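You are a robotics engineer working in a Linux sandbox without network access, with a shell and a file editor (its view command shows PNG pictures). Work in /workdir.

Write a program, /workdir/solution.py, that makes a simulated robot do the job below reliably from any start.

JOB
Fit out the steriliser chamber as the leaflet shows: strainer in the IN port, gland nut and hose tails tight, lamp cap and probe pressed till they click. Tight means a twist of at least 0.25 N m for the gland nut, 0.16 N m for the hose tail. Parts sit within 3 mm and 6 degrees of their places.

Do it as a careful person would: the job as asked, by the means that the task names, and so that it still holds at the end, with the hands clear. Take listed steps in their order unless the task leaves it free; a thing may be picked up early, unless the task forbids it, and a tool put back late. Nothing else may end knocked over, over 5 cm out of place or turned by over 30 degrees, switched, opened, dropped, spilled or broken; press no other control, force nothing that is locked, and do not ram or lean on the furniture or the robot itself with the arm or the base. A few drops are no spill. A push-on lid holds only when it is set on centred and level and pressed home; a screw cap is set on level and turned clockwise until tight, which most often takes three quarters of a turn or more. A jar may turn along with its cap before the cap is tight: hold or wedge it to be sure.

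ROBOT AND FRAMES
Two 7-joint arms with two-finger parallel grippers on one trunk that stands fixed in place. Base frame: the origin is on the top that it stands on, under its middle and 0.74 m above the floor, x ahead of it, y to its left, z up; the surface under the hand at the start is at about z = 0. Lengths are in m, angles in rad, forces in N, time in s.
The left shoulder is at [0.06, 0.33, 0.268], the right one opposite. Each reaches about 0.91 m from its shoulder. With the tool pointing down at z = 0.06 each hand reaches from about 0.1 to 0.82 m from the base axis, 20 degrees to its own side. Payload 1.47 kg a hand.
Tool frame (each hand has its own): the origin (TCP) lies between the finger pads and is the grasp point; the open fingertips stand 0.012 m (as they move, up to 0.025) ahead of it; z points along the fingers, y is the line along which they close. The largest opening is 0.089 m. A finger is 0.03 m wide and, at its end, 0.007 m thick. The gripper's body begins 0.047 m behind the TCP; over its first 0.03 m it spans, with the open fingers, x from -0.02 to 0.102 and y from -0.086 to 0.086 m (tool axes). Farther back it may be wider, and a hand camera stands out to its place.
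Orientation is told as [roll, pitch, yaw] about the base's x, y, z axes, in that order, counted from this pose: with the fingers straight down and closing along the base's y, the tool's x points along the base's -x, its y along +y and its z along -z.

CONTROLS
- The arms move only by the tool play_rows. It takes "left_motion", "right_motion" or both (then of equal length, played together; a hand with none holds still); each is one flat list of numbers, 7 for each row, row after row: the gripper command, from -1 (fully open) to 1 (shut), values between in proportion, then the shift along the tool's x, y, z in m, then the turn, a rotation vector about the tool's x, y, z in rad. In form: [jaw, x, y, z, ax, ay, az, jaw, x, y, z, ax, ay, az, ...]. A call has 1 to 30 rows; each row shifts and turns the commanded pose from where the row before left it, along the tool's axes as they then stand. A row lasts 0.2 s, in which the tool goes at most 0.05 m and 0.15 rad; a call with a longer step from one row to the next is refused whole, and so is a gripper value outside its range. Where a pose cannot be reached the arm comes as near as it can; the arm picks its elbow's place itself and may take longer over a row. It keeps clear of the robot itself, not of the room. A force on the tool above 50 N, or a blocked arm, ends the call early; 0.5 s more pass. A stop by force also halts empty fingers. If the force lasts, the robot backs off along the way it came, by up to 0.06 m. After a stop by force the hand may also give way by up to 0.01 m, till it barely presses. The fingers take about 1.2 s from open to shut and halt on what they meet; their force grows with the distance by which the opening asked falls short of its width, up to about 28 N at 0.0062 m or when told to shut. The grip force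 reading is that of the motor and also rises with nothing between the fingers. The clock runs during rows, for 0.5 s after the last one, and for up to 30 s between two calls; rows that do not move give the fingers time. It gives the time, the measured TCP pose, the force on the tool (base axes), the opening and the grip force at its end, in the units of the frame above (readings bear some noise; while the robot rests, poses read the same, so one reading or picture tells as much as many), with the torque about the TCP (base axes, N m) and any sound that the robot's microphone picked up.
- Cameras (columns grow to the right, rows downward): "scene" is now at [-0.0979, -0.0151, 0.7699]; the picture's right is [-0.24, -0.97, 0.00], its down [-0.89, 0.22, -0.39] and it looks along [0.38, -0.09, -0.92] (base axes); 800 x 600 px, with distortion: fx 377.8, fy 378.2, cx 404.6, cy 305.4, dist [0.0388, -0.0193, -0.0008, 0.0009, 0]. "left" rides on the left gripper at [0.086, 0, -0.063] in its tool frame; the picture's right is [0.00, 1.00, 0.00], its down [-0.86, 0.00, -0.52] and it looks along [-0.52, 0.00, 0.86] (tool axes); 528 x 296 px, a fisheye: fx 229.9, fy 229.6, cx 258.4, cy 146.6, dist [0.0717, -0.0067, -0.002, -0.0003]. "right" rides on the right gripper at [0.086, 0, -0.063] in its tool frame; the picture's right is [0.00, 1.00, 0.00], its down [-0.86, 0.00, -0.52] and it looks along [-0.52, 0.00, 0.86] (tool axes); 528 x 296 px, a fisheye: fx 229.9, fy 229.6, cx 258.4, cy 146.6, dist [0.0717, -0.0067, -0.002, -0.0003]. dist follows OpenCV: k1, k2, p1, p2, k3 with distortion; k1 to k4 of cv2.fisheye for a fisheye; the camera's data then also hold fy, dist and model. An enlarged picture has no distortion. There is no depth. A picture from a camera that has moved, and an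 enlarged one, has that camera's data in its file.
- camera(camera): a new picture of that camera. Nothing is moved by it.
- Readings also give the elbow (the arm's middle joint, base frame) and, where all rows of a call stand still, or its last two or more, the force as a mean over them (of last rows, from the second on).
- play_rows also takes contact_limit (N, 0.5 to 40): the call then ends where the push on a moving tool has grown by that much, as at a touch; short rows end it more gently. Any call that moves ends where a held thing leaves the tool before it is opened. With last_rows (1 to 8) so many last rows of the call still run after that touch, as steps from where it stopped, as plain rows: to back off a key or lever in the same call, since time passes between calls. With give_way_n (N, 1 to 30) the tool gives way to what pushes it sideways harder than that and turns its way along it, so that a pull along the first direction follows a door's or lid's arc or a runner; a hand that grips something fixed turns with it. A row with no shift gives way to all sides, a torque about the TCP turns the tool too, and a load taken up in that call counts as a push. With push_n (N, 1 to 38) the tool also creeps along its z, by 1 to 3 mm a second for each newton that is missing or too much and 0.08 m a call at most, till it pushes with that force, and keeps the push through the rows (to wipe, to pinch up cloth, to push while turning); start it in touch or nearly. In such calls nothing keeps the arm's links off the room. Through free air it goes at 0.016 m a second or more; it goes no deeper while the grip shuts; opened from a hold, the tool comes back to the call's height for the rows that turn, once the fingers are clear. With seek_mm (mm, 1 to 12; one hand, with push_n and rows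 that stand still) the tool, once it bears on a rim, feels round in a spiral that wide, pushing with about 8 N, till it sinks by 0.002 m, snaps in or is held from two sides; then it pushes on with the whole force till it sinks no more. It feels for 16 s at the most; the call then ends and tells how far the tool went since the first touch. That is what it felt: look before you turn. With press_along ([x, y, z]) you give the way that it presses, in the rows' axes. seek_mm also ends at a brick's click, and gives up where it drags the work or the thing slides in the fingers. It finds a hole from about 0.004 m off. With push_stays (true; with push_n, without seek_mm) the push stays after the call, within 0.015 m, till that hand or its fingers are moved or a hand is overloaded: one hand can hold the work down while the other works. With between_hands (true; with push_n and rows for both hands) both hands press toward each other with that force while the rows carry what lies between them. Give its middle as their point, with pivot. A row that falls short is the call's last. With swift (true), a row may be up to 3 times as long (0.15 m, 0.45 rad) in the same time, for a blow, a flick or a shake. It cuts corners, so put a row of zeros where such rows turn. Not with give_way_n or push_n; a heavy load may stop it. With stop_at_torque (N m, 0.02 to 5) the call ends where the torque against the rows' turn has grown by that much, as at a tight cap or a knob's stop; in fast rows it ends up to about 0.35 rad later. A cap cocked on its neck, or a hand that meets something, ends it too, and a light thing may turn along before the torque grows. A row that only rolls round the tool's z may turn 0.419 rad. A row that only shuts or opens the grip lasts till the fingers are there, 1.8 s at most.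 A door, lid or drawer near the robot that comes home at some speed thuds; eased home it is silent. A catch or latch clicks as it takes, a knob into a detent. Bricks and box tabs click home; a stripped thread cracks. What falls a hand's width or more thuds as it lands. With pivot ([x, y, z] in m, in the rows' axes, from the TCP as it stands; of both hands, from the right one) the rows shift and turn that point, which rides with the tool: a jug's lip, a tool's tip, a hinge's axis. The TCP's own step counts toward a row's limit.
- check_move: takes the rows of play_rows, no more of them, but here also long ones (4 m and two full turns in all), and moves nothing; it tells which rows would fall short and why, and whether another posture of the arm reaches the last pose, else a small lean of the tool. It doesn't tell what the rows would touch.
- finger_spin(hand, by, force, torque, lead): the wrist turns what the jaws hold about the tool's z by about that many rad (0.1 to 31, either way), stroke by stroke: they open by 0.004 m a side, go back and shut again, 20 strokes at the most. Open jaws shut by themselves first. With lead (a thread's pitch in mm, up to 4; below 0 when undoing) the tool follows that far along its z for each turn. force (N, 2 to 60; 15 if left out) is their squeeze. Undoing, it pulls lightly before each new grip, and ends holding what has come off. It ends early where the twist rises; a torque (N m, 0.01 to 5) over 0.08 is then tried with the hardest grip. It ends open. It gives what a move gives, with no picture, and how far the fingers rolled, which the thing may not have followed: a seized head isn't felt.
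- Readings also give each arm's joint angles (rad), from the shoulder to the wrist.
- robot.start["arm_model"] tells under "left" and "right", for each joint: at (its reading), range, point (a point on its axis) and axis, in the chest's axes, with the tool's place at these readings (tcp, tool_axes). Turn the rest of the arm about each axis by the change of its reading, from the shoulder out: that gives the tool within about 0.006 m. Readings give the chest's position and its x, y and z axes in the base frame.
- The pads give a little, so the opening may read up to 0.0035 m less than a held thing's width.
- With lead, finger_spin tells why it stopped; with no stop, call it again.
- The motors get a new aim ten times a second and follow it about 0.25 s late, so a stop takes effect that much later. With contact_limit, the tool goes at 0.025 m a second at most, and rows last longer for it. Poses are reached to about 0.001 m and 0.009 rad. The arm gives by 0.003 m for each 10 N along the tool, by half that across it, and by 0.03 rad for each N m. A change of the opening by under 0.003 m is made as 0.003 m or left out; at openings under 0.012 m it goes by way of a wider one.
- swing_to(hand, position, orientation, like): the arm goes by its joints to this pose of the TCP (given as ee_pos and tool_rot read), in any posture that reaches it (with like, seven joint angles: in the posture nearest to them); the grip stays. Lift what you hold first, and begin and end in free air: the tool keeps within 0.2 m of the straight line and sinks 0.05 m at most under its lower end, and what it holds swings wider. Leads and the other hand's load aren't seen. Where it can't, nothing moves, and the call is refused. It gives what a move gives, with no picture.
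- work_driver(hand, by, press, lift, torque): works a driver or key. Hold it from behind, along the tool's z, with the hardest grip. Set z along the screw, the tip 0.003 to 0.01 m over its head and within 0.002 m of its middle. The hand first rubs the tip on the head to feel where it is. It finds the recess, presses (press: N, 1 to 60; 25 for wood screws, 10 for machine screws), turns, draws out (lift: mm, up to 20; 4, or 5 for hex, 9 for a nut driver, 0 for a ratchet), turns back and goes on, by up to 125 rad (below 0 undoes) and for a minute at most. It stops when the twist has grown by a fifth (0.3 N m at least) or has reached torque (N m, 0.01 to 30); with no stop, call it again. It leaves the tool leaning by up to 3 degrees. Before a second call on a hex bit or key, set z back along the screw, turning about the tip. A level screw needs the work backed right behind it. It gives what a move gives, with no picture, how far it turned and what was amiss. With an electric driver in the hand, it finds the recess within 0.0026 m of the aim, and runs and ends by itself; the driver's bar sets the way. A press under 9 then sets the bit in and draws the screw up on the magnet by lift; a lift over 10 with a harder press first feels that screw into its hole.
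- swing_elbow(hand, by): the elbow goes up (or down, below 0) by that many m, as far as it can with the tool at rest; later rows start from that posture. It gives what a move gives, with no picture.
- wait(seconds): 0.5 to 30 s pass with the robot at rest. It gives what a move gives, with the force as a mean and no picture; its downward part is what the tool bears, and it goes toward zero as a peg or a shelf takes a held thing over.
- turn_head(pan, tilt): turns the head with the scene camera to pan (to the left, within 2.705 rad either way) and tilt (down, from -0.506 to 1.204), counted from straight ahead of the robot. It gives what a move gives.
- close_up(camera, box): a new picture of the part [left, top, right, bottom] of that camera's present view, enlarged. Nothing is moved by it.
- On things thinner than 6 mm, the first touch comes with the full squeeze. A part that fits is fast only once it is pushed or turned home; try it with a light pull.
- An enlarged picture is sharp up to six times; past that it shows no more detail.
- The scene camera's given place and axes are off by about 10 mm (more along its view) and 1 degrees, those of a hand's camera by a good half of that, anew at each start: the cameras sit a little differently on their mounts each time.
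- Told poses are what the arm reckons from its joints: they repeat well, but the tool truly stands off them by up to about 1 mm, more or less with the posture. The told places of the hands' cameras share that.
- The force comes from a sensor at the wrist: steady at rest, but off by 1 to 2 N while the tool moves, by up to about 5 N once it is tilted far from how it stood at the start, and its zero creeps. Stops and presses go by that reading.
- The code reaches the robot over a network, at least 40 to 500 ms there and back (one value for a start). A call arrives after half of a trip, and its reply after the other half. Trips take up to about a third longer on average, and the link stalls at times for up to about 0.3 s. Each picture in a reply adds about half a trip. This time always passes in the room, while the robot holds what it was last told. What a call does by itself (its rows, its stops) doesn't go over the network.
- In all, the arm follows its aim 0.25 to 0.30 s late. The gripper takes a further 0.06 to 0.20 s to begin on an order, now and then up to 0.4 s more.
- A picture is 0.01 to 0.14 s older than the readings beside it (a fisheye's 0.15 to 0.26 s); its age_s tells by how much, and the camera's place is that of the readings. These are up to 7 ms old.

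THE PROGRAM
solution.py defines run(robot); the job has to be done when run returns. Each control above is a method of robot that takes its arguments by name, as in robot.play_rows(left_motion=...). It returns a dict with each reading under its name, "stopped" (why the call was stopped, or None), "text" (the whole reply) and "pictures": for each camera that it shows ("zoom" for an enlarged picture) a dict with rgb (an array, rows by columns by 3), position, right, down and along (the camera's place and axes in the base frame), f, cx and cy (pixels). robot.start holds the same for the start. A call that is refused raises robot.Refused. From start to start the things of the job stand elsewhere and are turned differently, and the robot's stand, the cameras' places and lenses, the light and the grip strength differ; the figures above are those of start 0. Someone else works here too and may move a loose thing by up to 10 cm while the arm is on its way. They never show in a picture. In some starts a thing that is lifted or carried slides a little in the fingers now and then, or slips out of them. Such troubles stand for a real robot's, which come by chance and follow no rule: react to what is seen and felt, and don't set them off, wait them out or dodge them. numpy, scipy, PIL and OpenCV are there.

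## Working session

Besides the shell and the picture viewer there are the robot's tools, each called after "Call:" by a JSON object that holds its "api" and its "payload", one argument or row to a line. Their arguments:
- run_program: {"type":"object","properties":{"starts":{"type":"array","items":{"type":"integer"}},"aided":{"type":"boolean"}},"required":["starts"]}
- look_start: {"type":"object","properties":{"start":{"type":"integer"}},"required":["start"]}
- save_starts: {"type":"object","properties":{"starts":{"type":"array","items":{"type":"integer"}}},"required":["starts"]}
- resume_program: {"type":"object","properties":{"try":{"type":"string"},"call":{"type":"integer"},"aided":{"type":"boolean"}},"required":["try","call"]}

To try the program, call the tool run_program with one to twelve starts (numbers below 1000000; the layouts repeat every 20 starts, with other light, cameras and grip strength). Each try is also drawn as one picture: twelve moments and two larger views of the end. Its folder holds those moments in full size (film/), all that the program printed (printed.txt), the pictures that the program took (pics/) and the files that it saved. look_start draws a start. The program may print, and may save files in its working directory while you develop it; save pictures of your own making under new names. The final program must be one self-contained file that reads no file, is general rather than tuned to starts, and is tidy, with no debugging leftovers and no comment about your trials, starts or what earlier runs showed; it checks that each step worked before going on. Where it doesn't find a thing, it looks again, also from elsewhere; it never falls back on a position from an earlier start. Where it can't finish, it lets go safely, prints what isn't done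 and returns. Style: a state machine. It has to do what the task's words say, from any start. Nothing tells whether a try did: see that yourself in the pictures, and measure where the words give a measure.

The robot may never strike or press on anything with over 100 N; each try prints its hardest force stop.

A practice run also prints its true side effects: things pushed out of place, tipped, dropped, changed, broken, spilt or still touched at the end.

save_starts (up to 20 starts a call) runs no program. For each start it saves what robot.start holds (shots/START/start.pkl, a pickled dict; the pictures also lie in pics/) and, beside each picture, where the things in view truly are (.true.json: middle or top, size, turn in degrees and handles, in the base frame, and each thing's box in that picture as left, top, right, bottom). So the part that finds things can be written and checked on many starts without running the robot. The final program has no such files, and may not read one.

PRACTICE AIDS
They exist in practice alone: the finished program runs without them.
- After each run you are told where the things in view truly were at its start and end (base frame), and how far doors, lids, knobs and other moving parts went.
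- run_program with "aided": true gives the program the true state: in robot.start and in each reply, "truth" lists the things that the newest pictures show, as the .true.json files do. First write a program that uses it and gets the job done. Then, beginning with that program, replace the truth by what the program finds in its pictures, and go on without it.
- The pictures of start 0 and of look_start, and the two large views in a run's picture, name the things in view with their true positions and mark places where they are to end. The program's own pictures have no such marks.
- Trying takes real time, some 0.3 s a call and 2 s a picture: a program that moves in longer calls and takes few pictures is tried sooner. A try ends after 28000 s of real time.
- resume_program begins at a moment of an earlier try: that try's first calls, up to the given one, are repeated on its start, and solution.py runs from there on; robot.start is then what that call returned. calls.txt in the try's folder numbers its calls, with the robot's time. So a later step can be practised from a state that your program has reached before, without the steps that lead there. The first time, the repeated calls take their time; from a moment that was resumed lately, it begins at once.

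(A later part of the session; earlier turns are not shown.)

```bash
cd /workdir && cat src/e_vision.py src/f_rig.py src/g_world.py
```

```text
# ---------------------------------------------------------------- pictures

class View:
    """A picture with its lens and its camera's pose, corrected for the way the camera sits on its mount."""

    def __init__(self, picture, correction=np.eye(4)):
        self.rgb = picture["rgb"]
        axes = np.array([picture["right"], picture["down"], picture["along"]], float).T
        self.told = pose(picture["position"], turn(rotvec_of(axes)))
        self.frame = self.told @ correction
        self.focal = vec(picture["f"], picture.get("fy", picture["f"]))
        self.centre = vec(picture["cx"], picture["cy"])
        self.model, self.dist = picture.get("model"), picture.get("dist")
        self.size = vec(*self.rgb.shape[1::-1])
        self.blockers = []
        self._tensor = None

    @property
    def eye(self):
        return self.frame[:3, 3]

    def behind(self, solids):
        """The same view with more things that may hide others."""
        self.tensor()
        view = copy.copy(self)
        view.blockers = [*self.blockers, *solids]
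        return view

    def lens(self, points):
        """Pixels of points given in the camera's frame."""
        flat = points[..., :2] / np.maximum(points[..., 2:], 1e-3)
        if self.model == "fisheye":
            angle = np.arctan2(length(points[..., :2]), points[..., 2])
            flat = unit(points[..., :2]) * (angle * np.polyval([*self.dist[::-1], 1], angle ** 2))[..., None]
        elif self.model == "radial":
            k1, k2, p1, p2, k3 = self.dist
            x, y = flat[..., 0], flat[..., 1]
            square = np.minimum(x * x + y * y, 2.5)
            scale = np.polyval([k3, k2, k1, 1], square)
            flat = np.stack([x * scale + 2 * p1 * x * y + p2 * (square + 2 * x * x),
                             y * scale + 2 * p2 * x * y + p1 * (square + 2 * y * y)], -1)
        return flat * self.focal + self.centre

    def project(self, points):
        return self.lens((points - self.eye) @ self.frame[:3, :3])

    def shows(self, pixels, border=2):
        return ((pixels > border) & (pixels < self.size - 1 - border)).all(-1)

    def tensor(self):
        """Edge strength, and edge direction as a doubled angle, at each pixel; the noise level is 1."""
        if self._tensor is None:
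            image = cv2.GaussianBlur(np.log(self.rgb.astype(np.float32) + 60), (0, 0), 1.0)
            across, down = cv2.Sobel(image, -1, 1, 0), cv2.Sobel(image, -1, 0, 1)
            xx, yy, xy = (across * across).sum(2), (down * down).sum(2), (across * down).sum(2)
            noise = 4 * np.median(xx + yy) + 0.002
            self._tensor = np.dstack([xx + yy, xx - yy, 2 * xy]) / np.float32(noise)
        return self._tensor


def sample(image, pixels):
    pixels = pixels.astype(np.float32)
    rows = pixels.reshape(-1, pixels.shape[-2], 2)
    values = np.concatenate([cv2.remap(image, rows[i:i + 30000], None, cv2.INTER_LINEAR)
                             for i in range(0, len(rows), 30000)])
    return values.reshape(pixels.shape[:-1] + image.shape[2:])


class Outline:
    """The edges of some solids that a view should show when the solids stand at a pose in its camera's frame."""

    def __init__(self, view, solids, relative, spacing):
        self.view = view
        eye = inverse(relative)[:3, 3]
        points, tangents = map(np.vstack, zip(*(solid.edges(eye, spacing) for solid in solids)))
        seen = apply(relative, points)
        pixels = view.lens(seen)
        along = view.lens(seen + 1e-4 * tangents @ relative[:3, :3].T) - pixels
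        keep = view.shows(pixels, 4) & (seen[:, 2] > 0.02)
        keep[keep] = ~hidden(points[keep], eye, solids)
        keep[keep] = ~hidden(apply(view.frame, seen[keep]), view.eye, view.blockers)
        self.points, self.pixels = points[keep], pixels[keep]
        self.normals = unit(along[keep, ::-1] * vec(1, -1))
        self.doubled = np.c_[self.normals[:, 0] ** 2 - self.normals[:, 1] ** 2, 2 * self.normals.prod(1)]
        self.scale = view.focal[0] / np.abs(relative[2, 3])

    def agreement(self, relatives, blur):
        """How well the picture's edges run along the outline, from -1 to 1, at each of many poses."""
        if len(self.points) < 8:
            return np.zeros(len(relatives))
        tensor = self.view.tensor()
        directions = cv2.GaussianBlur(tensor[..., 1:] / (tensor[..., :1] + 1), (0, 0), max(blur * self.scale, 0.5))
        values = sample(directions, self.view.lens(apply(relatives, self.points)))
        return (values * self.doubled).sum(-1).mean(-1)

    def match(self, reach):
        """Finds the picture's edge beside each point of the outline, and how much to trust it."""
        self.targets, self.trust = self.pixels, np.zeros(len(self.points))
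        if not len(self.points):
            return
        span = max(reach * self.scale, 1.5)
        offsets = np.linspace(-span, span, 2 * int(2 * span) + 1)
        tensor = sample(self.view.tensor(), self.pixels[:, None] + self.normals[:, None] * offsets[:, None])
        aligned = (tensor[..., 1:] * self.doubled[:, None]).sum(-1)
        strength = np.sqrt(np.maximum(tensor[..., 0] + aligned, 0) / 2)
        before, here, after = strength[:, :-2], strength[:, 1:-1], strength[:, 2:]
        quality = np.clip(aligned / (tensor[..., 0] + 2), 0, 1)[:, 1:-1] ** 3 * ((here >= before) & (here > after))
        merit = quality * here ** 0.5 * np.exp(-1.5 * (offsets[1:-1] / span) ** 2)
        pick = np.arange(len(merit)), merit.argmax(1)
        bend = np.minimum(before[pick] - 2 * here[pick] + after[pick], -1e-6)
        fine = np.clip((before[pick] - after[pick]) / bend / 2, -0.5, 0.5) * (offsets[1] - offsets[0])
        self.targets = self.pixels + self.normals * (offsets[1:-1][pick[1]] + fine)[:, None]
        self.trust = quality[pick]

    def misfit(self, relative):
        """Distance in m from each point of the outline to the edge that it was matched with."""
        return ((self.view.lens(apply(relative, self.points)) - self.targets) * self.normals).sum(1) / self.scale


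def refine(sightings, values, spread, reaches, spacing=0.002, prior=None):
    """Fits values to the edges in pictures; a sighting is (view, solids, values -> pose in the camera's frame).

    Returns the values and the share of the outline that lies on an edge of the picture."""
    values = np.array(values, float)
    prior = values.copy() if prior is None else prior
    for reach in reaches:
        outlines = [Outline(view, solids, relative(values), spacing) for view, solids, relative in sightings]
        for outline in outlines:
            outline.match(reach)
        trust = np.concatenate([outline.trust for outline in outlines])
        if len(trust) < 8:
            return values, 0.0

        def misfit(trial):
            return np.concatenate([o.misfit(s[2](trial)) for o, s in zip(outlines, sightings)])

        errors = misfit(values)
        slopes = np.array([misfit(values + 0.01 * step) - errors for step in np.diag(spread)]).T / 0.01
        change = np.zeros(len(values))
        for width in reach * vec(0.6, 0.4, 0.3, 0.25, 0.25):
            weight = trust / (1 + ((errors + slopes @ change) / width) ** 2) ** 2 * spacing / 0.01 / 0.0003 ** 2
            change = np.linalg.solve(slopes.T @ (slopes * weight[:, None]) + np.eye(len(values)),
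                                     (prior - values) / spread - slopes.T @ (weight * errors))
        values += change * spread
        errors += slopes @ change
    return values, float(np.mean(trust / (1 + (errors / (0.5 * reaches[-1])) ** 4)))


def nudge(values):
    """A small change of pose from three shifts and a rotation vector."""
    return pose(values[:3], turn(values[3:6]))


def standing(values):
    """The pose of a thing on the table from x, y and its turn."""
    return pose([values[0], values[1], 0], about_z(values[2]))


def spread_over(*halves, step):
    """Shifts on a grid, out to the given distance along each axis."""
    return grid(*[np.arange(-round(half / step), round(half / step) + 1) * step for half in halves])


def sweep(view, solids, frames, shifts, step, spacing=0.003):
    """Tries each pose at all the shifts; returns the pose whose outline agrees best, and how well."""
    to_camera, best = inverse(view.frame), (frames[0], -1.0)
    for frame in frames:
        trials = shifted(frame, shifts)
        scores = Outline(view, solids, to_camera @ frame, spacing).agreement(to_camera @ trials, step / 2)
        if scores.max() > best[1]:
            best = trials[scores.argmax()], float(scores.max())
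    return best


# ---------------------------------------------------------------- the robot

class Setback(Exception):
    """Something did not work; the step may be tried again."""


class Rig:
    """The robot with its latest readings."""

    def __init__(self, robot):
        self.robot = robot
        self.readings = dict(robot.start)
        self.settled = True
        self.arms = [Arm(self, hand) for hand in HANDS]

    def call(self, control, **arguments):
        reply = getattr(self.robot, control)(**arguments)
        self.readings.update(reply)
        if control in ("play_rows", "swing_to"):
            self.settled = False
        return reply

    def settle(self):
        if not self.settled:
            self.call("wait", seconds=0.5)
            self.settled = True

    def picture(self, camera, region=None):
        self.settle()
        if region is None:
            return self.call("camera", camera=camera)["pictures"][camera]
        return self.call("close_up", camera=camera, box=region)["pictures"]["zoom"]

    def other(self, arm):
        return self.arms[arm is self.arms[0]]


def region_round(view, points, margin):
    """The part of a view that holds the points with a margin in m round them, or None."""
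    pixels = view.project(points)
    if not view.shows(pixels.mean(0), 4):
        return None
    border = margin * view.focal[0] / length(points - view.eye).min()
    half = max((np.ptp(pixels, axis=0) / 2 + border).max(), view.size[0] / 20)
    middle = (pixels.min(0) + pixels.max(0)) / 2
    return [int(v) for v in (*np.maximum(middle - half, 0), *np.minimum(middle + half, view.size))]


class Arm:
    """One arm with its hand, its camera and the pose that it was last told to take."""

    def __init__(self, rig, hand):
        self.rig, self.hand = rig, hand
        self.chain = Chain(hand, rig.readings)
        self.lens = rig.readings["pictures"][hand]
        self.correction = None  # how the camera sits on its mount
        self.chamber = None     # the chamber's pose as this arm reckons it
        self.aim = self.tool
        self.opening = FULL_OPENING
        self.part = None        # what it holds
        self.hold = None        # that part's pose in the tool frame

    def reading(self, name):
        return np.array(self.rig.readings[f"{self.hand}_{name}"], float)

    @property
    def tool(self):
        return pose(self.reading("ee_pos"), Rotation.from_euler("xyz", self.reading("tool_rot")).as_matrix() @ FINGERS_DOWN)

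    @property
    def joints(self):
        return self.reading("joint angles")

    @property
    def width(self):
        return float(self.reading("grip_width"))

    def rows_to(self, goal, step, angle):
        """Rows that lead straight from the present aim to the goal."""
        shift = goal[:3, 3] - self.aim[:3, 3]
        rotvec = rotvec_of(self.aim[:3, :3].T @ goal[:3, :3])
        count = int(max(length(shift) / step, length(rotvec) / angle)) + 1
        return [np.r_[shift / count @ self.aim[:3, :3] @ turn(rotvec * i / count), rotvec / count] for i in range(count)]

    def motion(self, rows):
        jaw = float(np.clip(1 - 2 * self.opening / FULL_OPENING, -1, 1))
        return {f"{self.hand}_motion": [float(value) for row in rows for value in (jaw, *row)]}

    def play(self, rows, **options):
        """Plays the rows; returns why they were stopped, or None."""
        for first in range(0, len(rows), 30):
            stopped = self.rig.call("play_rows", **self.motion(rows[first:first + 30]), **options)["stopped"]
            if stopped:
                return stopped
        return None

    def glide(self, goal, step=0.03, angle=0.12, **options):
        """Goes straight to the goal; returns why it was stopped short of it, or None."""
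        begin = self.aim
        stopped = self.play(self.rows_to(goal, step, angle), **options)
        self.aim = goal
        if stopped:
            way = np.r_[goal[:3, 3] - begin[:3, 3], 0.05 * rotvec_of(goal[:3, :3] @ begin[:3, :3].T)]
            gone = np.r_[self.tool[:3, 3] - begin[:3, 3], 0.05 * rotvec_of(self.tool[:3, :3] @ begin[:3, :3].T)]
            way *= gone @ way / (way @ way + 1e-12)
            self.aim = pose(begin[:3, 3] + way[:3], turn(way[3:] / 0.05) @ begin[:3, :3])
        if not same_pose(self.aim, self.tool, 0.004, 0.04):
            self.aim = self.tool
            return stopped or "it fell short"
        return stopped

    def move(self, goal, **options):
        stopped = self.glide(goal, **options)
        if stopped:
            raise Setback(f"the {self.hand} hand was stopped: {stopped}")

    def can_glide(self, goal):
        reply = self.rig.call("check_move", **self.motion(self.rows_to(goal, 0.04, 0.4)))
        return "short by" not in reply["text"]

    def swing(self, goal, joints):
        orientation = Rotation.from_matrix(goal[:3, :3] @ FINGERS_DOWN).as_euler("xyz")
        try:
            stopped = self.rig.call("swing_to", hand=self.hand, position=goal[:3, 3].tolist(),
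                                    orientation=orientation.tolist(), like=joints.tolist())["stopped"]
        except self.rig.robot.Refused as refusal:
            raise Setback(f"the {self.hand} arm cannot swing there: {refusal}")
        self.aim = goal
        if stopped or not same_pose(goal, self.tool, 0.01, 0.06):
            self.aim = self.tool
            raise Setback(f"the {self.hand} arm's swing fell short: {stopped}")

    def grip(self, opening):
        opening = float(np.clip(opening, 0, FULL_OPENING))
        if abs(opening - self.opening) > 0.001:
            self.opening = opening
            self.play([np.zeros(6)])

    def view(self, picture):
        view = View(picture, np.eye(4) if self.correction is None else self.correction)
        view.tool = view.told @ inverse(CAMERA_MOUNT)
        view.blockers = placed(finger_solids(self.width) + hand_solids(self.width)[:4], view.tool)
        return view

    def look(self, points=None, margin=0.0):
        """A picture from the hand's camera, enlarged round the points if there are any."""
        region = None
        if points is not None:
            wide = self.view(self.lens)
            wide.frame = self.aim @ CAMERA_MOUNT @ inverse(wide.told) @ wide.frame
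            region = region_round(wide, np.atleast_2d(points), margin)
        return self.view(self.rig.picture(self.hand, region))


def same_pose(a, b, distance, angle):
    return length(a[:3, 3] - b[:3, 3]) < distance and length(rotvec_of(a[:3, :3] @ b[:3, :3].T)) < angle


# ---------------------------------------------------------------- the table and the ways across it

LINK_RADII = (0.07, 0.07, 0.06, 0.05)


@functools.cache
def hand_cloud(millimetres):
    """Points on the fingertips, and on the rest of the hand."""
    opening = millimetres / 1000
    tips = np.vstack([solid.skin(0.005) for solid in finger_solids(opening)])
    rest = np.vstack([solid.skin(0.014) for solid in hand_solids(opening) + CAMERA_SOLIDS])
    return tips[tips[:, 2] > -0.01], rest


def load_cloud(kind, hold):
    return apply(hold, np.vstack([solid.skin(0.008) for solid in kind.solids]))


def nearest(points, solids):
    """For each set of points, the least distance to any of the solids, told up to 0.03 m."""
    middles = points.mean(1)
    reach = length(points - middles[:, None]).max(1) + 0.03
    gaps = np.full(len(points), 0.03)
    for solid in solids:
        near = solid.distance(middles) < reach
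        if near.any():
            gaps[near] = np.minimum(gaps[near], solid.distance(points[near]).min(1))
    return gaps


class World:
    """Where things are, as far as they have been seen."""

    def __init__(self, rig):
        self.rig = rig
        self.chamber = None
        self.block = None
        self.scenery = []
        self.parts = [Part(step.kind) for step in STEPS]
        self.stand = MAST + [s for arm in rig.arms for s in placed(ARM_FOOT, pose(arm.chain.shoulder * [1, 1, 0]))]

    def things(self, without=None):
        """All that stands on the table, but for one part."""
        solids = self.stand + self.scenery
        for shape, frame in [(CHAMBER, self.chamber), (BLOCK, self.block),
                             *((part.kind.solids, part.frame) for part in self.parts if part is not without)]:
            if frame is not None:
                solids += placed(shape, frame)
        return solids

    @staticmethod
    def arm_solids(arm, joints):
        tools, points, _ = arm.chain.forward(joints)
        corners = points[0, [1, 2, 3, 4, 6]]
        links = [rod(a - unit(b - a) * 0.04, b + unit(b - a) * 0.04, radius)
                 for a, b, radius in zip(corners[:-1], corners[1:], LINK_RADII)]
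        return links + placed([box((-60, 112), (-90, 90), (-160, 25))], tools[0])

    def clearance(self, arm, tools, joints, opening, solids, load=None):
        """The room left round the fingertips, round the rest of the hand and round the links."""
        tips, rest = hand_cloud(round(1000 * opening))
        tips, rest = apply(tools, tips if load is None else np.vstack([tips, load])), apply(tools, rest)
        corners = arm.chain.forward(joints)[1][:, [1, 2, 3, 4, 6]]
        others = [s for s in solids if length(s.frame[:2, 3] - arm.chain.shoulder[:2]) > 0.09]
        links = np.full(len(tools), 0.03)
        for i, radius in enumerate(LINK_RADII):
            points = np.linspace(corners[:, i], corners[:, i + 1], 8, axis=1)
            gaps = [solid.distance(points).min(1) for solid in others] + [points[..., 2].min(1)]
            links = np.minimum(links, np.min(gaps, 0) - radius)
        return (np.where(tips[..., 2].min(1) > 0.0003, nearest(tips, solids), -1),
                np.minimum(nearest(rest, solids), rest[..., 2].min(1)), links)

    def route(self, arm, begin, end, opening, solids, load=None):
        """The quickest chain of (pose, posture) from begin to end that keeps well clear of the solids, or None."""

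        def room(postures):
            tools = arm.chain.forward(postures)[0]
            return np.min(self.clearance(arm, tools, postures, opening, solids, load), 0)

        def free(first, last):
            postures = np.linspace(first, last, int(np.abs(last - first).max() / 0.05) + 3)
            gaps = room(postures)
            places = arm.chain.forward(postures)[0][:, :3, 3]
            from_ends = length(places[:, None] - places[[0, -1]])
            return (gaps >= np.minimum((gaps[[0, -1]] - 0.002 + 0.15 * from_ends).min(1), 0.018)).all()

        stops = [begin, end, *self.waypoints(arm, begin, end)]
        postures = np.array([posture for _, posture in stops])
        times = np.abs(postures[:, None] - postures).max(2) + 1.2
        times[2:][room(postures[2:]) < 0.015] = np.inf
        tested = set()
        while True:
            total, before = dijkstra(times, indices=0, return_predecessors=True)
            if np.isinf(total[1]):
                return None
            path = [1]
            while path[0]:
                path.insert(0, before[path[0]])
            for leg in zip(path[:-1], path[1:]):
                if leg not in tested and not free(*postures[list(leg)]):
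                    times[leg] = np.inf
                    break
                tested.add(leg)
            else:
                return [stops[i] for i in path[1:]]

    @staticmethod
    def waypoints(arm, begin, end):
        """Poses above both ends of a journey, and postures with the hand drawn in."""
        stops = []
        for frame, posture in (begin, end):
            frames = shifted(frame, np.outer([0.04, 0.1, 0.18, 0.28], UP))
            solutions, margins = arm.chain.solve(frames, posture)
            stops += [stop for *stop, margin in zip(frames, solutions, margins) if margin > 0.02]
        for share in (0, 0.5, 1):
            between = begin[1] + share * (end[1] - begin[1])
            for lean, elbow, wrist in ((-0.45, 2.3, 1.3), (-0.1, 1.7, 1.54)):
                posture = vec(between[0], lean, 0, elbow, 0, wrist, between[6])
                stops.append((arm.chain.forward(posture)[0][0], posture))
        return stops

    def travel(self, arm, goal, joints):
        """Takes the arm to the goal by a free route."""
        other = self.rig.other(arm)
        stops = self.route(arm, (arm.aim, arm.joints), (goal, joints), max(arm.opening, arm.width),
                           self.things(arm.part) + self.arm_solids(other, other.joints),
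                           arm.part and load_cloud(arm.part.kind, arm.hold))
        if not stops:
            raise Setback(f"no free way for the {arm.hand} arm")
        for frame, posture in stops:
            if np.abs(posture - arm.joints).max() < 0.7 and length((frame - arm.aim)[:2, 3]) < 0.015 and arm.can_glide(frame):
                arm.move(frame)
                continue
            for leg in self.legs(arm, arm.joints, posture)[:-1]:
                arm.swing(arm.chain.forward(leg)[0][0], leg)
            arm.swing(frame, posture)

    def legs(self, arm, first, last):
        """Cuts a swing that would bow far from the straight line, so that it runs as foreseen."""
        places = arm.chain.forward(np.linspace(first, last, 21))[0][:, :3, 3]
        bow = length(places - np.linspace(places[0], places[-1], 21)).max()
        if bow < 0.15 and places[:, 2].min() > places[[0, -1], 2].min() - 0.035:
            return [last]
        return self.legs(arm, first, (first + last) / 2) + self.legs(arm, (first + last) / 2, last)

    @staticmethod
    def parking(arm):
        """Out to the arm's own side, with its camera on the table round its foot."""
        bearing = arm.chain.side * 1.05
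        frame = pose(arm.chain.shoulder + [0.36 * math.cos(bearing), 0.36 * math.sin(bearing), 0.05],
                     tool_rotation(bearing + np.pi))
        return frame, arm.chain.solve(frame)[0][0]

    def park(self, arm):
        frame, joints = self.parking(arm)
        if not same_pose(arm.aim, frame, 0.01, 0.1):
            self.travel(arm, frame, joints)
```

```bash
cd /workdir && cat src/h_plan.py src/i_eyes.py src/j_hands.py
```

```text
# ---------------------------------------------------------------- choosing grips

SPINS = np.arange(24) * np.pi / 12
LEANING_TILTS = (0, -0.2, -0.35, -0.5, -0.62, 0.2, 0.35, 0.5)
TURNING_TILTS = (-1.02, 1.02, 0.56, -0.56, 0.72, -0.72, 1.12)
ACROSS_TILTS = tuple(side * (np.pi / 2 + lean) for lean in (0, -0.25, 0.25, -0.5, 0.5) for side in (1, -1))


def grasp_frame(kind, tilt, past_axis=None):
    """The tool's pose in a part's frame, leaning from the part's axis by the tilt.

    On a lying part, the deeper corner of the pads reaches so far past its axis."""
    rotation, tip = tool_rotation(0, tilt), fingertip(kind.width)
    if past_axis:
        point = vec(0, 0, tip - (past_axis - 0.0152 * abs(math.cos(tilt))) / abs(math.sin(tilt)))
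        along = np.linspace(-0.03, 0.03, 121)
        on_pad = point + along[:, None] * rotation[2]
        touching = (np.abs(on_pad[:, 0]) < 0.014) & (on_pad[:, 2] < tip)
        height = np.mean(kind.zone) - along[touching].mean()
    else:
        point, height = vec(-0.008 * np.clip(tilt / 0.3, -1, 1), 0, tip), kind.tip
    if abs(tilt) < 1.3:
        corners = (np.array([[-0.0152, 0, tip], [0.0152, 0, tip]]) - point) @ rotation[2]
        height = max(height, min(kind.tip, 0.002) - corners.min())
    return pose(UP * height - rotation @ point, rotation)


def grips_on(frames, grasp):
    """The tool's poses for a grasp on a part at each of the frames, turned about the part's axis."""
    if frames[0, 2, 2] > 0.7:
        spins = SPINS
    else:
        spins = vec(0, -0.25, 0.25) + (0 if grasp[0, 2] < 0 else np.pi)
    return (frames[:, None] @ pose(np.zeros(3), about_z(spins)) @ grasp).reshape(-1, 4, 4)


@dataclass
class Reach:
    """A pose to work at, and the pose and posture above it that it is reached from."""
    cost: float
    tool: np.ndarray
    above: np.ndarray
    joints: np.ndarray


@dataclass
class Plan:
    cost: float
    arm: Arm
    grasp: np.ndarray
    opening: float
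    take: Reach
    put: Reach
    fits: bool          # it goes into the chamber, not onto the table


class Planner:
    def __init__(self, world):
        self.world = world
        self.shunned = []       # (arm, pose) where something went wrong

    def obstacles(self, arm, without):
        other = self.world.rig.other(arm)
        return self.world.things(without) + self.world.arm_solids(other, self.world.parking(other)[1])

    def rate(self, arm, tools, opening, rise, without=None):
        """The cost of working at each pose, infinite where that cannot be done, and the postures above them."""
        solids = self.obstacles(arm, without)
        costs = np.full(len(tools), np.inf)
        low, margin = arm.chain.solve(tools)
        high, high_margin = arm.chain.solve(shifted(tools, UP * rise), low)
        margin = np.minimum(margin, high_margin)
        good = margin > 0.03
        costs[good] = 3 * np.maximum(0.4 - margin[good], 0) + length(tools[good, :3, 3] - arm.chain.shoulder)
        for share in (0, 0.5, 1):
            good = np.isfinite(costs)
            if not good.any():
                break
            tips, rest, links = self.world.clearance(arm, shifted(tools[good], UP * rise * share),
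                                                     (low + share * (high - low))[good], opening, solids)
            crowded = 100 * np.maximum(0.008 - tips, 0) + 60 * np.maximum(0.02 - rest, 0) + 20 * np.maximum(0.03 - links, 0)
            costs[good] += np.where((tips > 0.0008) & (rest > 0.004) & (links > 0), crowded / (1 + 3 * share), np.inf)
        for who, frame in self.shunned:
            if who is arm:
                near = length(tools[:, :3, 3] - frame[:3, 3]) < 0.03
                costs[near & (length(rotvec_of(tools[:, :3, :3] @ frame[:3, :3].T)) < 0.4)] += 3
        return costs, high

    def best(self, arm, tools, opening, rise, without=None, after=None):
        """The cheapest of the poses, or None."""
        costs, joints = self.rate(arm, tools, opening, rise, without)
        costs += 0.12 * np.abs(joints - (arm.joints if after is None else after)).max(1)
        i = costs.argmin()
        return Reach(costs[i], tools[i], shifted(tools[i], UP * rise), joints[i]) if np.isfinite(costs[i]) else None

    def takes(self, part, frames, tilts):
        """Ways to take the part where it stands or lies: (extra cost, arm, grasp, opening, reach)."""
        kind = part.kind
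        deep = None if frames[0, 2, 2] > 0.7 else min(kind.radius - 0.002, 0.013)
        choices = [(deep, 0.02, 0), (deep, 0.008, 0.6)] + ([(0.0055, 0.02, 1), (0.0055, 0.008, 1.6)] if deep else [])
        for arm in self.world.rig.arms:
            for rank, tilt in enumerate(tilts):
                for past_axis, play, worry in choices:
                    grasp = grasp_frame(kind, tilt, past_axis)
                    take = self.best(arm, grips_on(frames, grasp), kind.width + play, 0.06, part)
                    if take:
                        yield worry + 0.1 * rank, arm, grasp, kind.width + play, take
                        break

    def transfer(self, part, goals, rise, tilts, fits):
        """The best way to take the part and put it at one of the goals, or None."""
        plans = []
        for worry, arm, grasp, opening, take in self.takes(part, part.frame[None], tilts):
            put = self.best(arm, grips_on(goals, grasp), part.kind.width + 0.008, rise, part, take.joints)
            if put:
                plans.append(Plan(worry + take.cost + put.cost, arm, grasp, opening, take, put, fits))
        for plan in sorted(plans, key=lambda plan: plan.cost):
            arm, over_part = plan.arm, (plan.take.above, plan.take.joints)
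            solids, load = self.obstacles(arm, part), load_cloud(part.kind, inverse(plan.grasp))
            if (self.world.route(arm, self.world.parking(arm), over_part, plan.opening, solids)
                    and self.world.route(arm, over_part, (plan.put.above, plan.put.joints), part.kind.width, solids, load)):
                return plan
        return None

    def free_spots(self, part, count):
        """Open places on the table, those near the part first."""
        spots = grid(np.arange(0.14, 0.5, 0.02), np.arange(-0.56, 0.44, 0.02), [0.0])
        spots = spots[np.min([length(spots[:, :2] - arm.chain.shoulder[:2]) for arm in self.world.rig.arms], 0) > 0.25]
        room = np.min([solid.distance(spots + UP * z) for solid in self.world.things(part) for z in (0.01, 0.08)], 0)
        costs = length(spots - part.middle) + 6 * np.maximum(0.12 - room, 0) + np.where(room < 0.05, np.inf, 0)
        chosen = []
        while len(chosen) < count and np.isfinite(costs.min()):
            chosen.append(spots[costs.argmin()])
            costs[length(spots - chosen[-1]) < 0.07] = np.inf
        return chosen

    def fitting(self, part, step):
        """Straight into the chamber."""
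        if part.kind.stands and not part.upright:
            return None
        seat = self.world.chamber @ pose([*step.place[:2], step.deep])
        return self.transfer(part, seat[None], step.entry - step.deep + 0.012, (0,) if part.upright else TURNING_TILTS, True)

    def standing_up(self, part):
        """Upright onto an open place."""
        spots = self.free_spots(part, 3) if part.kind.stands else []
        return self.transfer(part, pose(spots), 0.05, LEANING_TILTS if part.upright else TURNING_TILTS, False) if spots else None

    def laying_out(self, part):
        """Still lying, onto an open place and turned so that a leaning hand can take it."""
        goals = []
        for spot in [] if part.upright else self.free_spots(part, 3):
            frames = np.array([lying(part.kind, [*spot[:2], bearing]) for bearing in SPINS[::2]])
            goals += [resting(part.kind, take.tool @ inverse(grasp))
                      for worry, _, grasp, _, take in self.takes(part, frames, TURNING_TILTS[:2]) if worry + take.cost < 1.6]
        return self.transfer(part, np.array(goals), 0.05, ACROSS_TILTS, False) if goals else None

    def plan(self, part, step=None):
        """Into the chamber if that is easily done and a step is given, else first to a better place."""
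        best, limit = None, np.inf
        ways = [lambda: step and self.fitting(part, step), lambda: self.standing_up(part), lambda: self.laying_out(part)]
        for way in ways:
            plan = way()
            if plan and plan.cost < limit:
                best, limit = plan, plan.cost - 1.2
            if best and (best.cost < 3 or part.moves > 1):
                break
        if not best:
            raise Setback(f"no hand can get at the {part.kind.name}")
        return best

    def hemmed_in(self, part):
        """Whether the parts that go in before this one would leave no easy way to take it."""
        first = [step.kind for step in STEPS].index(part.kind)
        built = [solid for step in STEPS[:first] for solid in placed(step.kind.solids, seat_of(step, self.world.chamber))]
        scenery, self.world.scenery = self.world.scenery, self.world.scenery + built
        try:
            tilts = LEANING_TILTS if part.upright else TURNING_TILTS + ACROSS_TILTS
            return not any(worry + take.cost < 3 for worry, _, _, _, take in self.takes(part, part.frame[None], tilts))
        finally:
            self.world.scenery = scenery


# ---------------------------------------------------------------- measuring with the hands' cameras

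class Missing(Setback):
    """The part is not where it was thought to be."""


def axis_points(kind, frame):
    return apply(frame, np.outer([0, kind.height], UP))


class Eyes:
    def __init__(self, world):
        self.world = world

    def face_chamber(self, arm, yaws, tilts, distance, opening):
        """Takes the arm to where its camera looks at the chamber from one of the given sides."""
        target = self.world.chamber[:3, 3] + UP * 0.05
        rotations = np.array([tool_rotation(yaw, tilt) for yaw in yaws for tilt in tilts])
        cameras = rotations @ CAMERA_MOUNT[:3, :3]
        tools = pose(target - distance * cameras[:, :, 2], cameras) @ inverse(CAMERA_MOUNT)
        reach = Planner(self.world).best(arm, tools, opening, 0.0)
        if not reach:
            raise Setback(f"the {arm.hand} hand cannot look at the chamber")
        arm.grip(opening)
        self.world.travel(arm, reach.tool, reach.joints)
        return target

    def calibrate(self, arm):
        """Finds how the camera sits, from the fingers and the chamber seen from two sides."""
        spread = vec(0.02, 0.02, 0.2, 0.005, 0.005, 0.008, 0.01, 0.01, 0.01)
        prior = np.r_[self.world.chamber[:2, 3], math.atan2(*self.world.chamber[1::-1, 0]), np.zeros(6)]
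        values, sightings, side = prior.copy(), [], arm.chain.side
        arm.correction = None

        def see(view, solids, relative):
            view.frame = view.told @ nudge(values[3:])
            sightings.append((view, solids, relative))

        for yaws, tilts, distance, opening in ((vec(0, -0.25 * side), (0.4,), 0.28, 0.03),
                                               (side * vec(1.3, 1.6), (0, -0.2), 0.24, 0.01)):
            target = self.face_chamber(arm, yaws, tilts, distance, opening)
            view, fingers = arm.look(target, 0.13), finger_solids(arm.width)
            close = arm.look(apply(arm.aim, UP[None] * 0.012), 0.04)
            close.blockers = close.blockers[len(fingers):]
            first = not sightings
            if first:
                shifts = spread_over(0.014, 0.014, 0.022, step=0.002) @ close.frame[:3, :3].T
                found, _ = sweep(close, fingers, [close.tool], shifts, 0.002, 0.002)
                values[3:6] = (close.tool - found)[:3, 3] @ close.frame[:3, :3]
            see(close, fingers, lambda v: inverse(CAMERA_MOUNT @ nudge(v[3:])))
            values, _ = refine(sightings, values, spread, [0.002, 0.001], prior=prior)
            see(view, CHAMBER, lambda v, told=view.told: inverse(told @ nudge(v[3:])) @ standing(v))
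            if first:
                turned = [standing(prior + vec(0, 0, yaw, *np.zeros(6))) for yaw in np.arange(-0.15, 0.16, 0.03)]
                found, _ = sweep(view, CHAMBER, turned, spread_over(0.036, 0.036, 0, step=0.004), 0.004, 0.005)
                values[:3] = *found[:2, 3], math.atan2(*found[1::-1, 0])
            values, share = refine(sightings, values, spread, [0.005, 0.003, 0.002, 0.001, 0.0008], prior=prior)
        arm.correction, arm.chamber = nudge(values[3:]), standing(values)
        self.world.chamber = arm.chamber
        return share

    def locate(self, arm, part, reach=0.016):
        """Looks closely at a part near where it is thought to rest, and notes its pose."""
        kind, frame = part.kind, part.frame
        view = arm.look(axis_points(kind, frame), kind.radius + reach + 0.005).behind(self.world.things(part))
        if part.upright:
            frames = [frame]

            def at(values):
                return pose(values[:3])
        else:
            bearing = math.atan2(frame[1, 2], frame[0, 2])
            frames = [lying(kind, [*part.middle[:2], bearing + change]) for change in np.arange(-0.45, 0.46, 0.09)]

            def at(values):
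                return shifted(lying(kind, values[[0, 1, 3]]), UP * values[2])
        found, score = sweep(view, kind.solids, frames, spread_over(reach, reach, 0, step=0.0015), 0.0015, 0.0015)
        values = np.r_[found[:3, 3], 0] if part.upright else np.r_[axis_points(kind, found).mean(0)[:2], 0,
                                                                  math.atan2(found[1, 2], found[0, 2])]
        values, share = refine([(view, kind.solids, lambda v: inverse(view.frame) @ at(v))], values,
                               vec(0.005, 0.005, 0.0005, 0.1), [0.002, 0.001, 0.0007], 0.001)
        part.frame = shifted(at(values), UP * (frame[2, 3] - at(values)[2, 3]))
        return score, share

    def fitted(self, chamber):
        """The chamber's solids with the parts in it, in its own frame."""
        return CHAMBER + [solid for step, part in zip(STEPS, self.world.parts) if part.fitted
                          for solid in placed(part.kind.solids, seat_of(step, np.eye(4)))]

    def measure(self, arm, step):
        """With a part held over its place: how it lies in the hand, and where the place is."""
        kind, chamber = arm.part.kind, arm.chamber
        place = apply(chamber, vec(*step.place[:2], step.entry)[None])
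        view = arm.look(np.vstack([axis_points(kind, arm.aim @ arm.hold), place - UP * 0.02]), kind.radius + 0.012)
        built = self.fitted(chamber)
        pads = pose(UP * (fingertip(kind.width) - 0.006))
        on_part = view.behind(placed(built, chamber))
        on_chamber = view.behind(placed(kind.solids, view.tool @ arm.hold))

        def hold(values):
            return pads @ nudge(values) @ inverse(pads) @ arm.hold

        def mouth(values):
            return shifted(chamber, values[:3])
        to_camera = inverse(view.frame)
        shift, chamber_share = refine([(on_chamber, built, lambda v: to_camera @ mouth(v))], np.zeros(3),
                                      vec(0.002, 0.002, 0.0007), [0.003, 0.0015, 0.0008], 0.001)
        slip, share = refine([(on_part, kind.solids, lambda v: to_camera @ view.tool @ hold(v))], np.zeros(6),
                             vec(0.002, 0.0006, 0.0007, 0.005, 0.02, 0.005), [0.003, 0.0015, 0.0008], 0.001)
        arm.hold = hold(slip)
        return place[0] + shift


# ---------------------------------------------------------------- what the hands do

def feel_to(arm, goal, limit=4.0):
    """Goes slowly to the goal; returns why it was stopped on the way, or None."""
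    return arm.glide(goal, step=0.004, contact_limit=limit)


def rise(arm, height):
    arm.move(shifted(arm.aim, UP * height))


class Hands:
    def __init__(self, world, eyes):
        self.world, self.eyes = world, eyes

    def take(self, part, plan):
        arm, kind, expected = plan.arm, part.kind, part.frame
        arm.grip(plan.opening)
        self.world.travel(arm, plan.take.above, plan.take.joints)
        self.eyes.locate(arm, part)
        tool = part.frame @ inverse(expected) @ plan.take.tool
        if not same_pose(tool, plan.take.tool, 0.008, 0.15):
            raise Setback(f"the {kind.name} lies elsewhere than was thought")
        arm.move(shifted(tool, UP * 0.05))
        if feel_to(arm, tool):
            rise(arm, 0.05)
            raise Setback(f"the fingers met something on the way to the {kind.name}")
        if kind is SEAL:
            arm.grip(kind.width + 0.005)
        arm.grip(kind.width - kind.squeeze)
        if abs(arm.width - kind.width) > 0.003:
            arm.grip(plan.opening)
            rise(arm, 0.05)
            raise Setback(f"the fingers did not close on the {kind.name}")
        arm.part, arm.hold = part, inverse(plan.grasp)
        rise(arm, 0.06)

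    @staticmethod
    def let_go(arm):
        arm.part.frame = arm.tool @ arm.hold
        arm.grip(arm.part.kind.width + 0.008)
        arm.part = None

    def set_down(self, plan):
        arm, part = plan.arm, plan.arm.part
        self.world.travel(arm, plan.put.above, plan.put.joints)
        arm.move(shifted(plan.put.tool, UP * 0.015))
        feel_to(arm, shifted(plan.put.tool, UP * -0.002), 2.5)
        self.let_go(arm)
        part.frame = resting(part.kind, part.frame)
        part.moves += 1
        rise(arm, 0.05)

    @staticmethod
    def upright_at(arm, foot):
        """The aim that stands the held part upright with its foot at the point."""
        held = arm.aim @ arm.hold
        return pose(foot, frame_along(held[:3, 2]).T @ held[:3, :3]) @ inverse(arm.hold)

    def insert(self, step, plan):
        arm = plan.arm
        self.world.travel(arm, plan.put.above, plan.put.joints)
        for attempt in range(3):
            for _ in range(2):
                mouth = self.eyes.measure(arm, step)
                goal = self.upright_at(arm, mouth + UP * 0.004)
                near = length((goal - arm.aim)[:2, 3]) < 0.001
                arm.move(goal)
                if near:
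                    break
            feel_to(arm, shifted(goal, UP * (step.deep - step.entry - 0.004)))
            arm.rig.settle()
            short = (arm.tool @ arm.hold)[2, 3] - (mouth[2] + step.deep - step.entry)
            if short < step.slack:
                return
            arm.move(shifted(goal, UP * 0.004))
        raise Setback(f"the {step.kind.name} does not go in")

    def window(self, arm, aim, opening):
        """How far the tool can roll back and forth from the aim without touching anything."""
        rolls = np.arange(-31, 32) * 0.1
        joints = arm.joints + np.outer(rolls, np.eye(7)[6])
        other = self.world.rig.other(arm)
        solids = self.world.things(arm.part) + self.world.arm_solids(other, other.joints)
        tips, rest, _ = self.world.clearance(arm, aim @ pose(np.zeros(3), about_z(rolls)), joints, opening, solids)
        free = (tips > 0.001) & (rest > 0.004) & (joints[:, 6] > arm.chain.low[6] + 0.15) & (joints[:, 6] < arm.chain.high[6] - 0.15)
        free[31] = True
        runs = ndimage.label(free)[0]
        return rolls[runs == runs[31]][[0, -1]]
```

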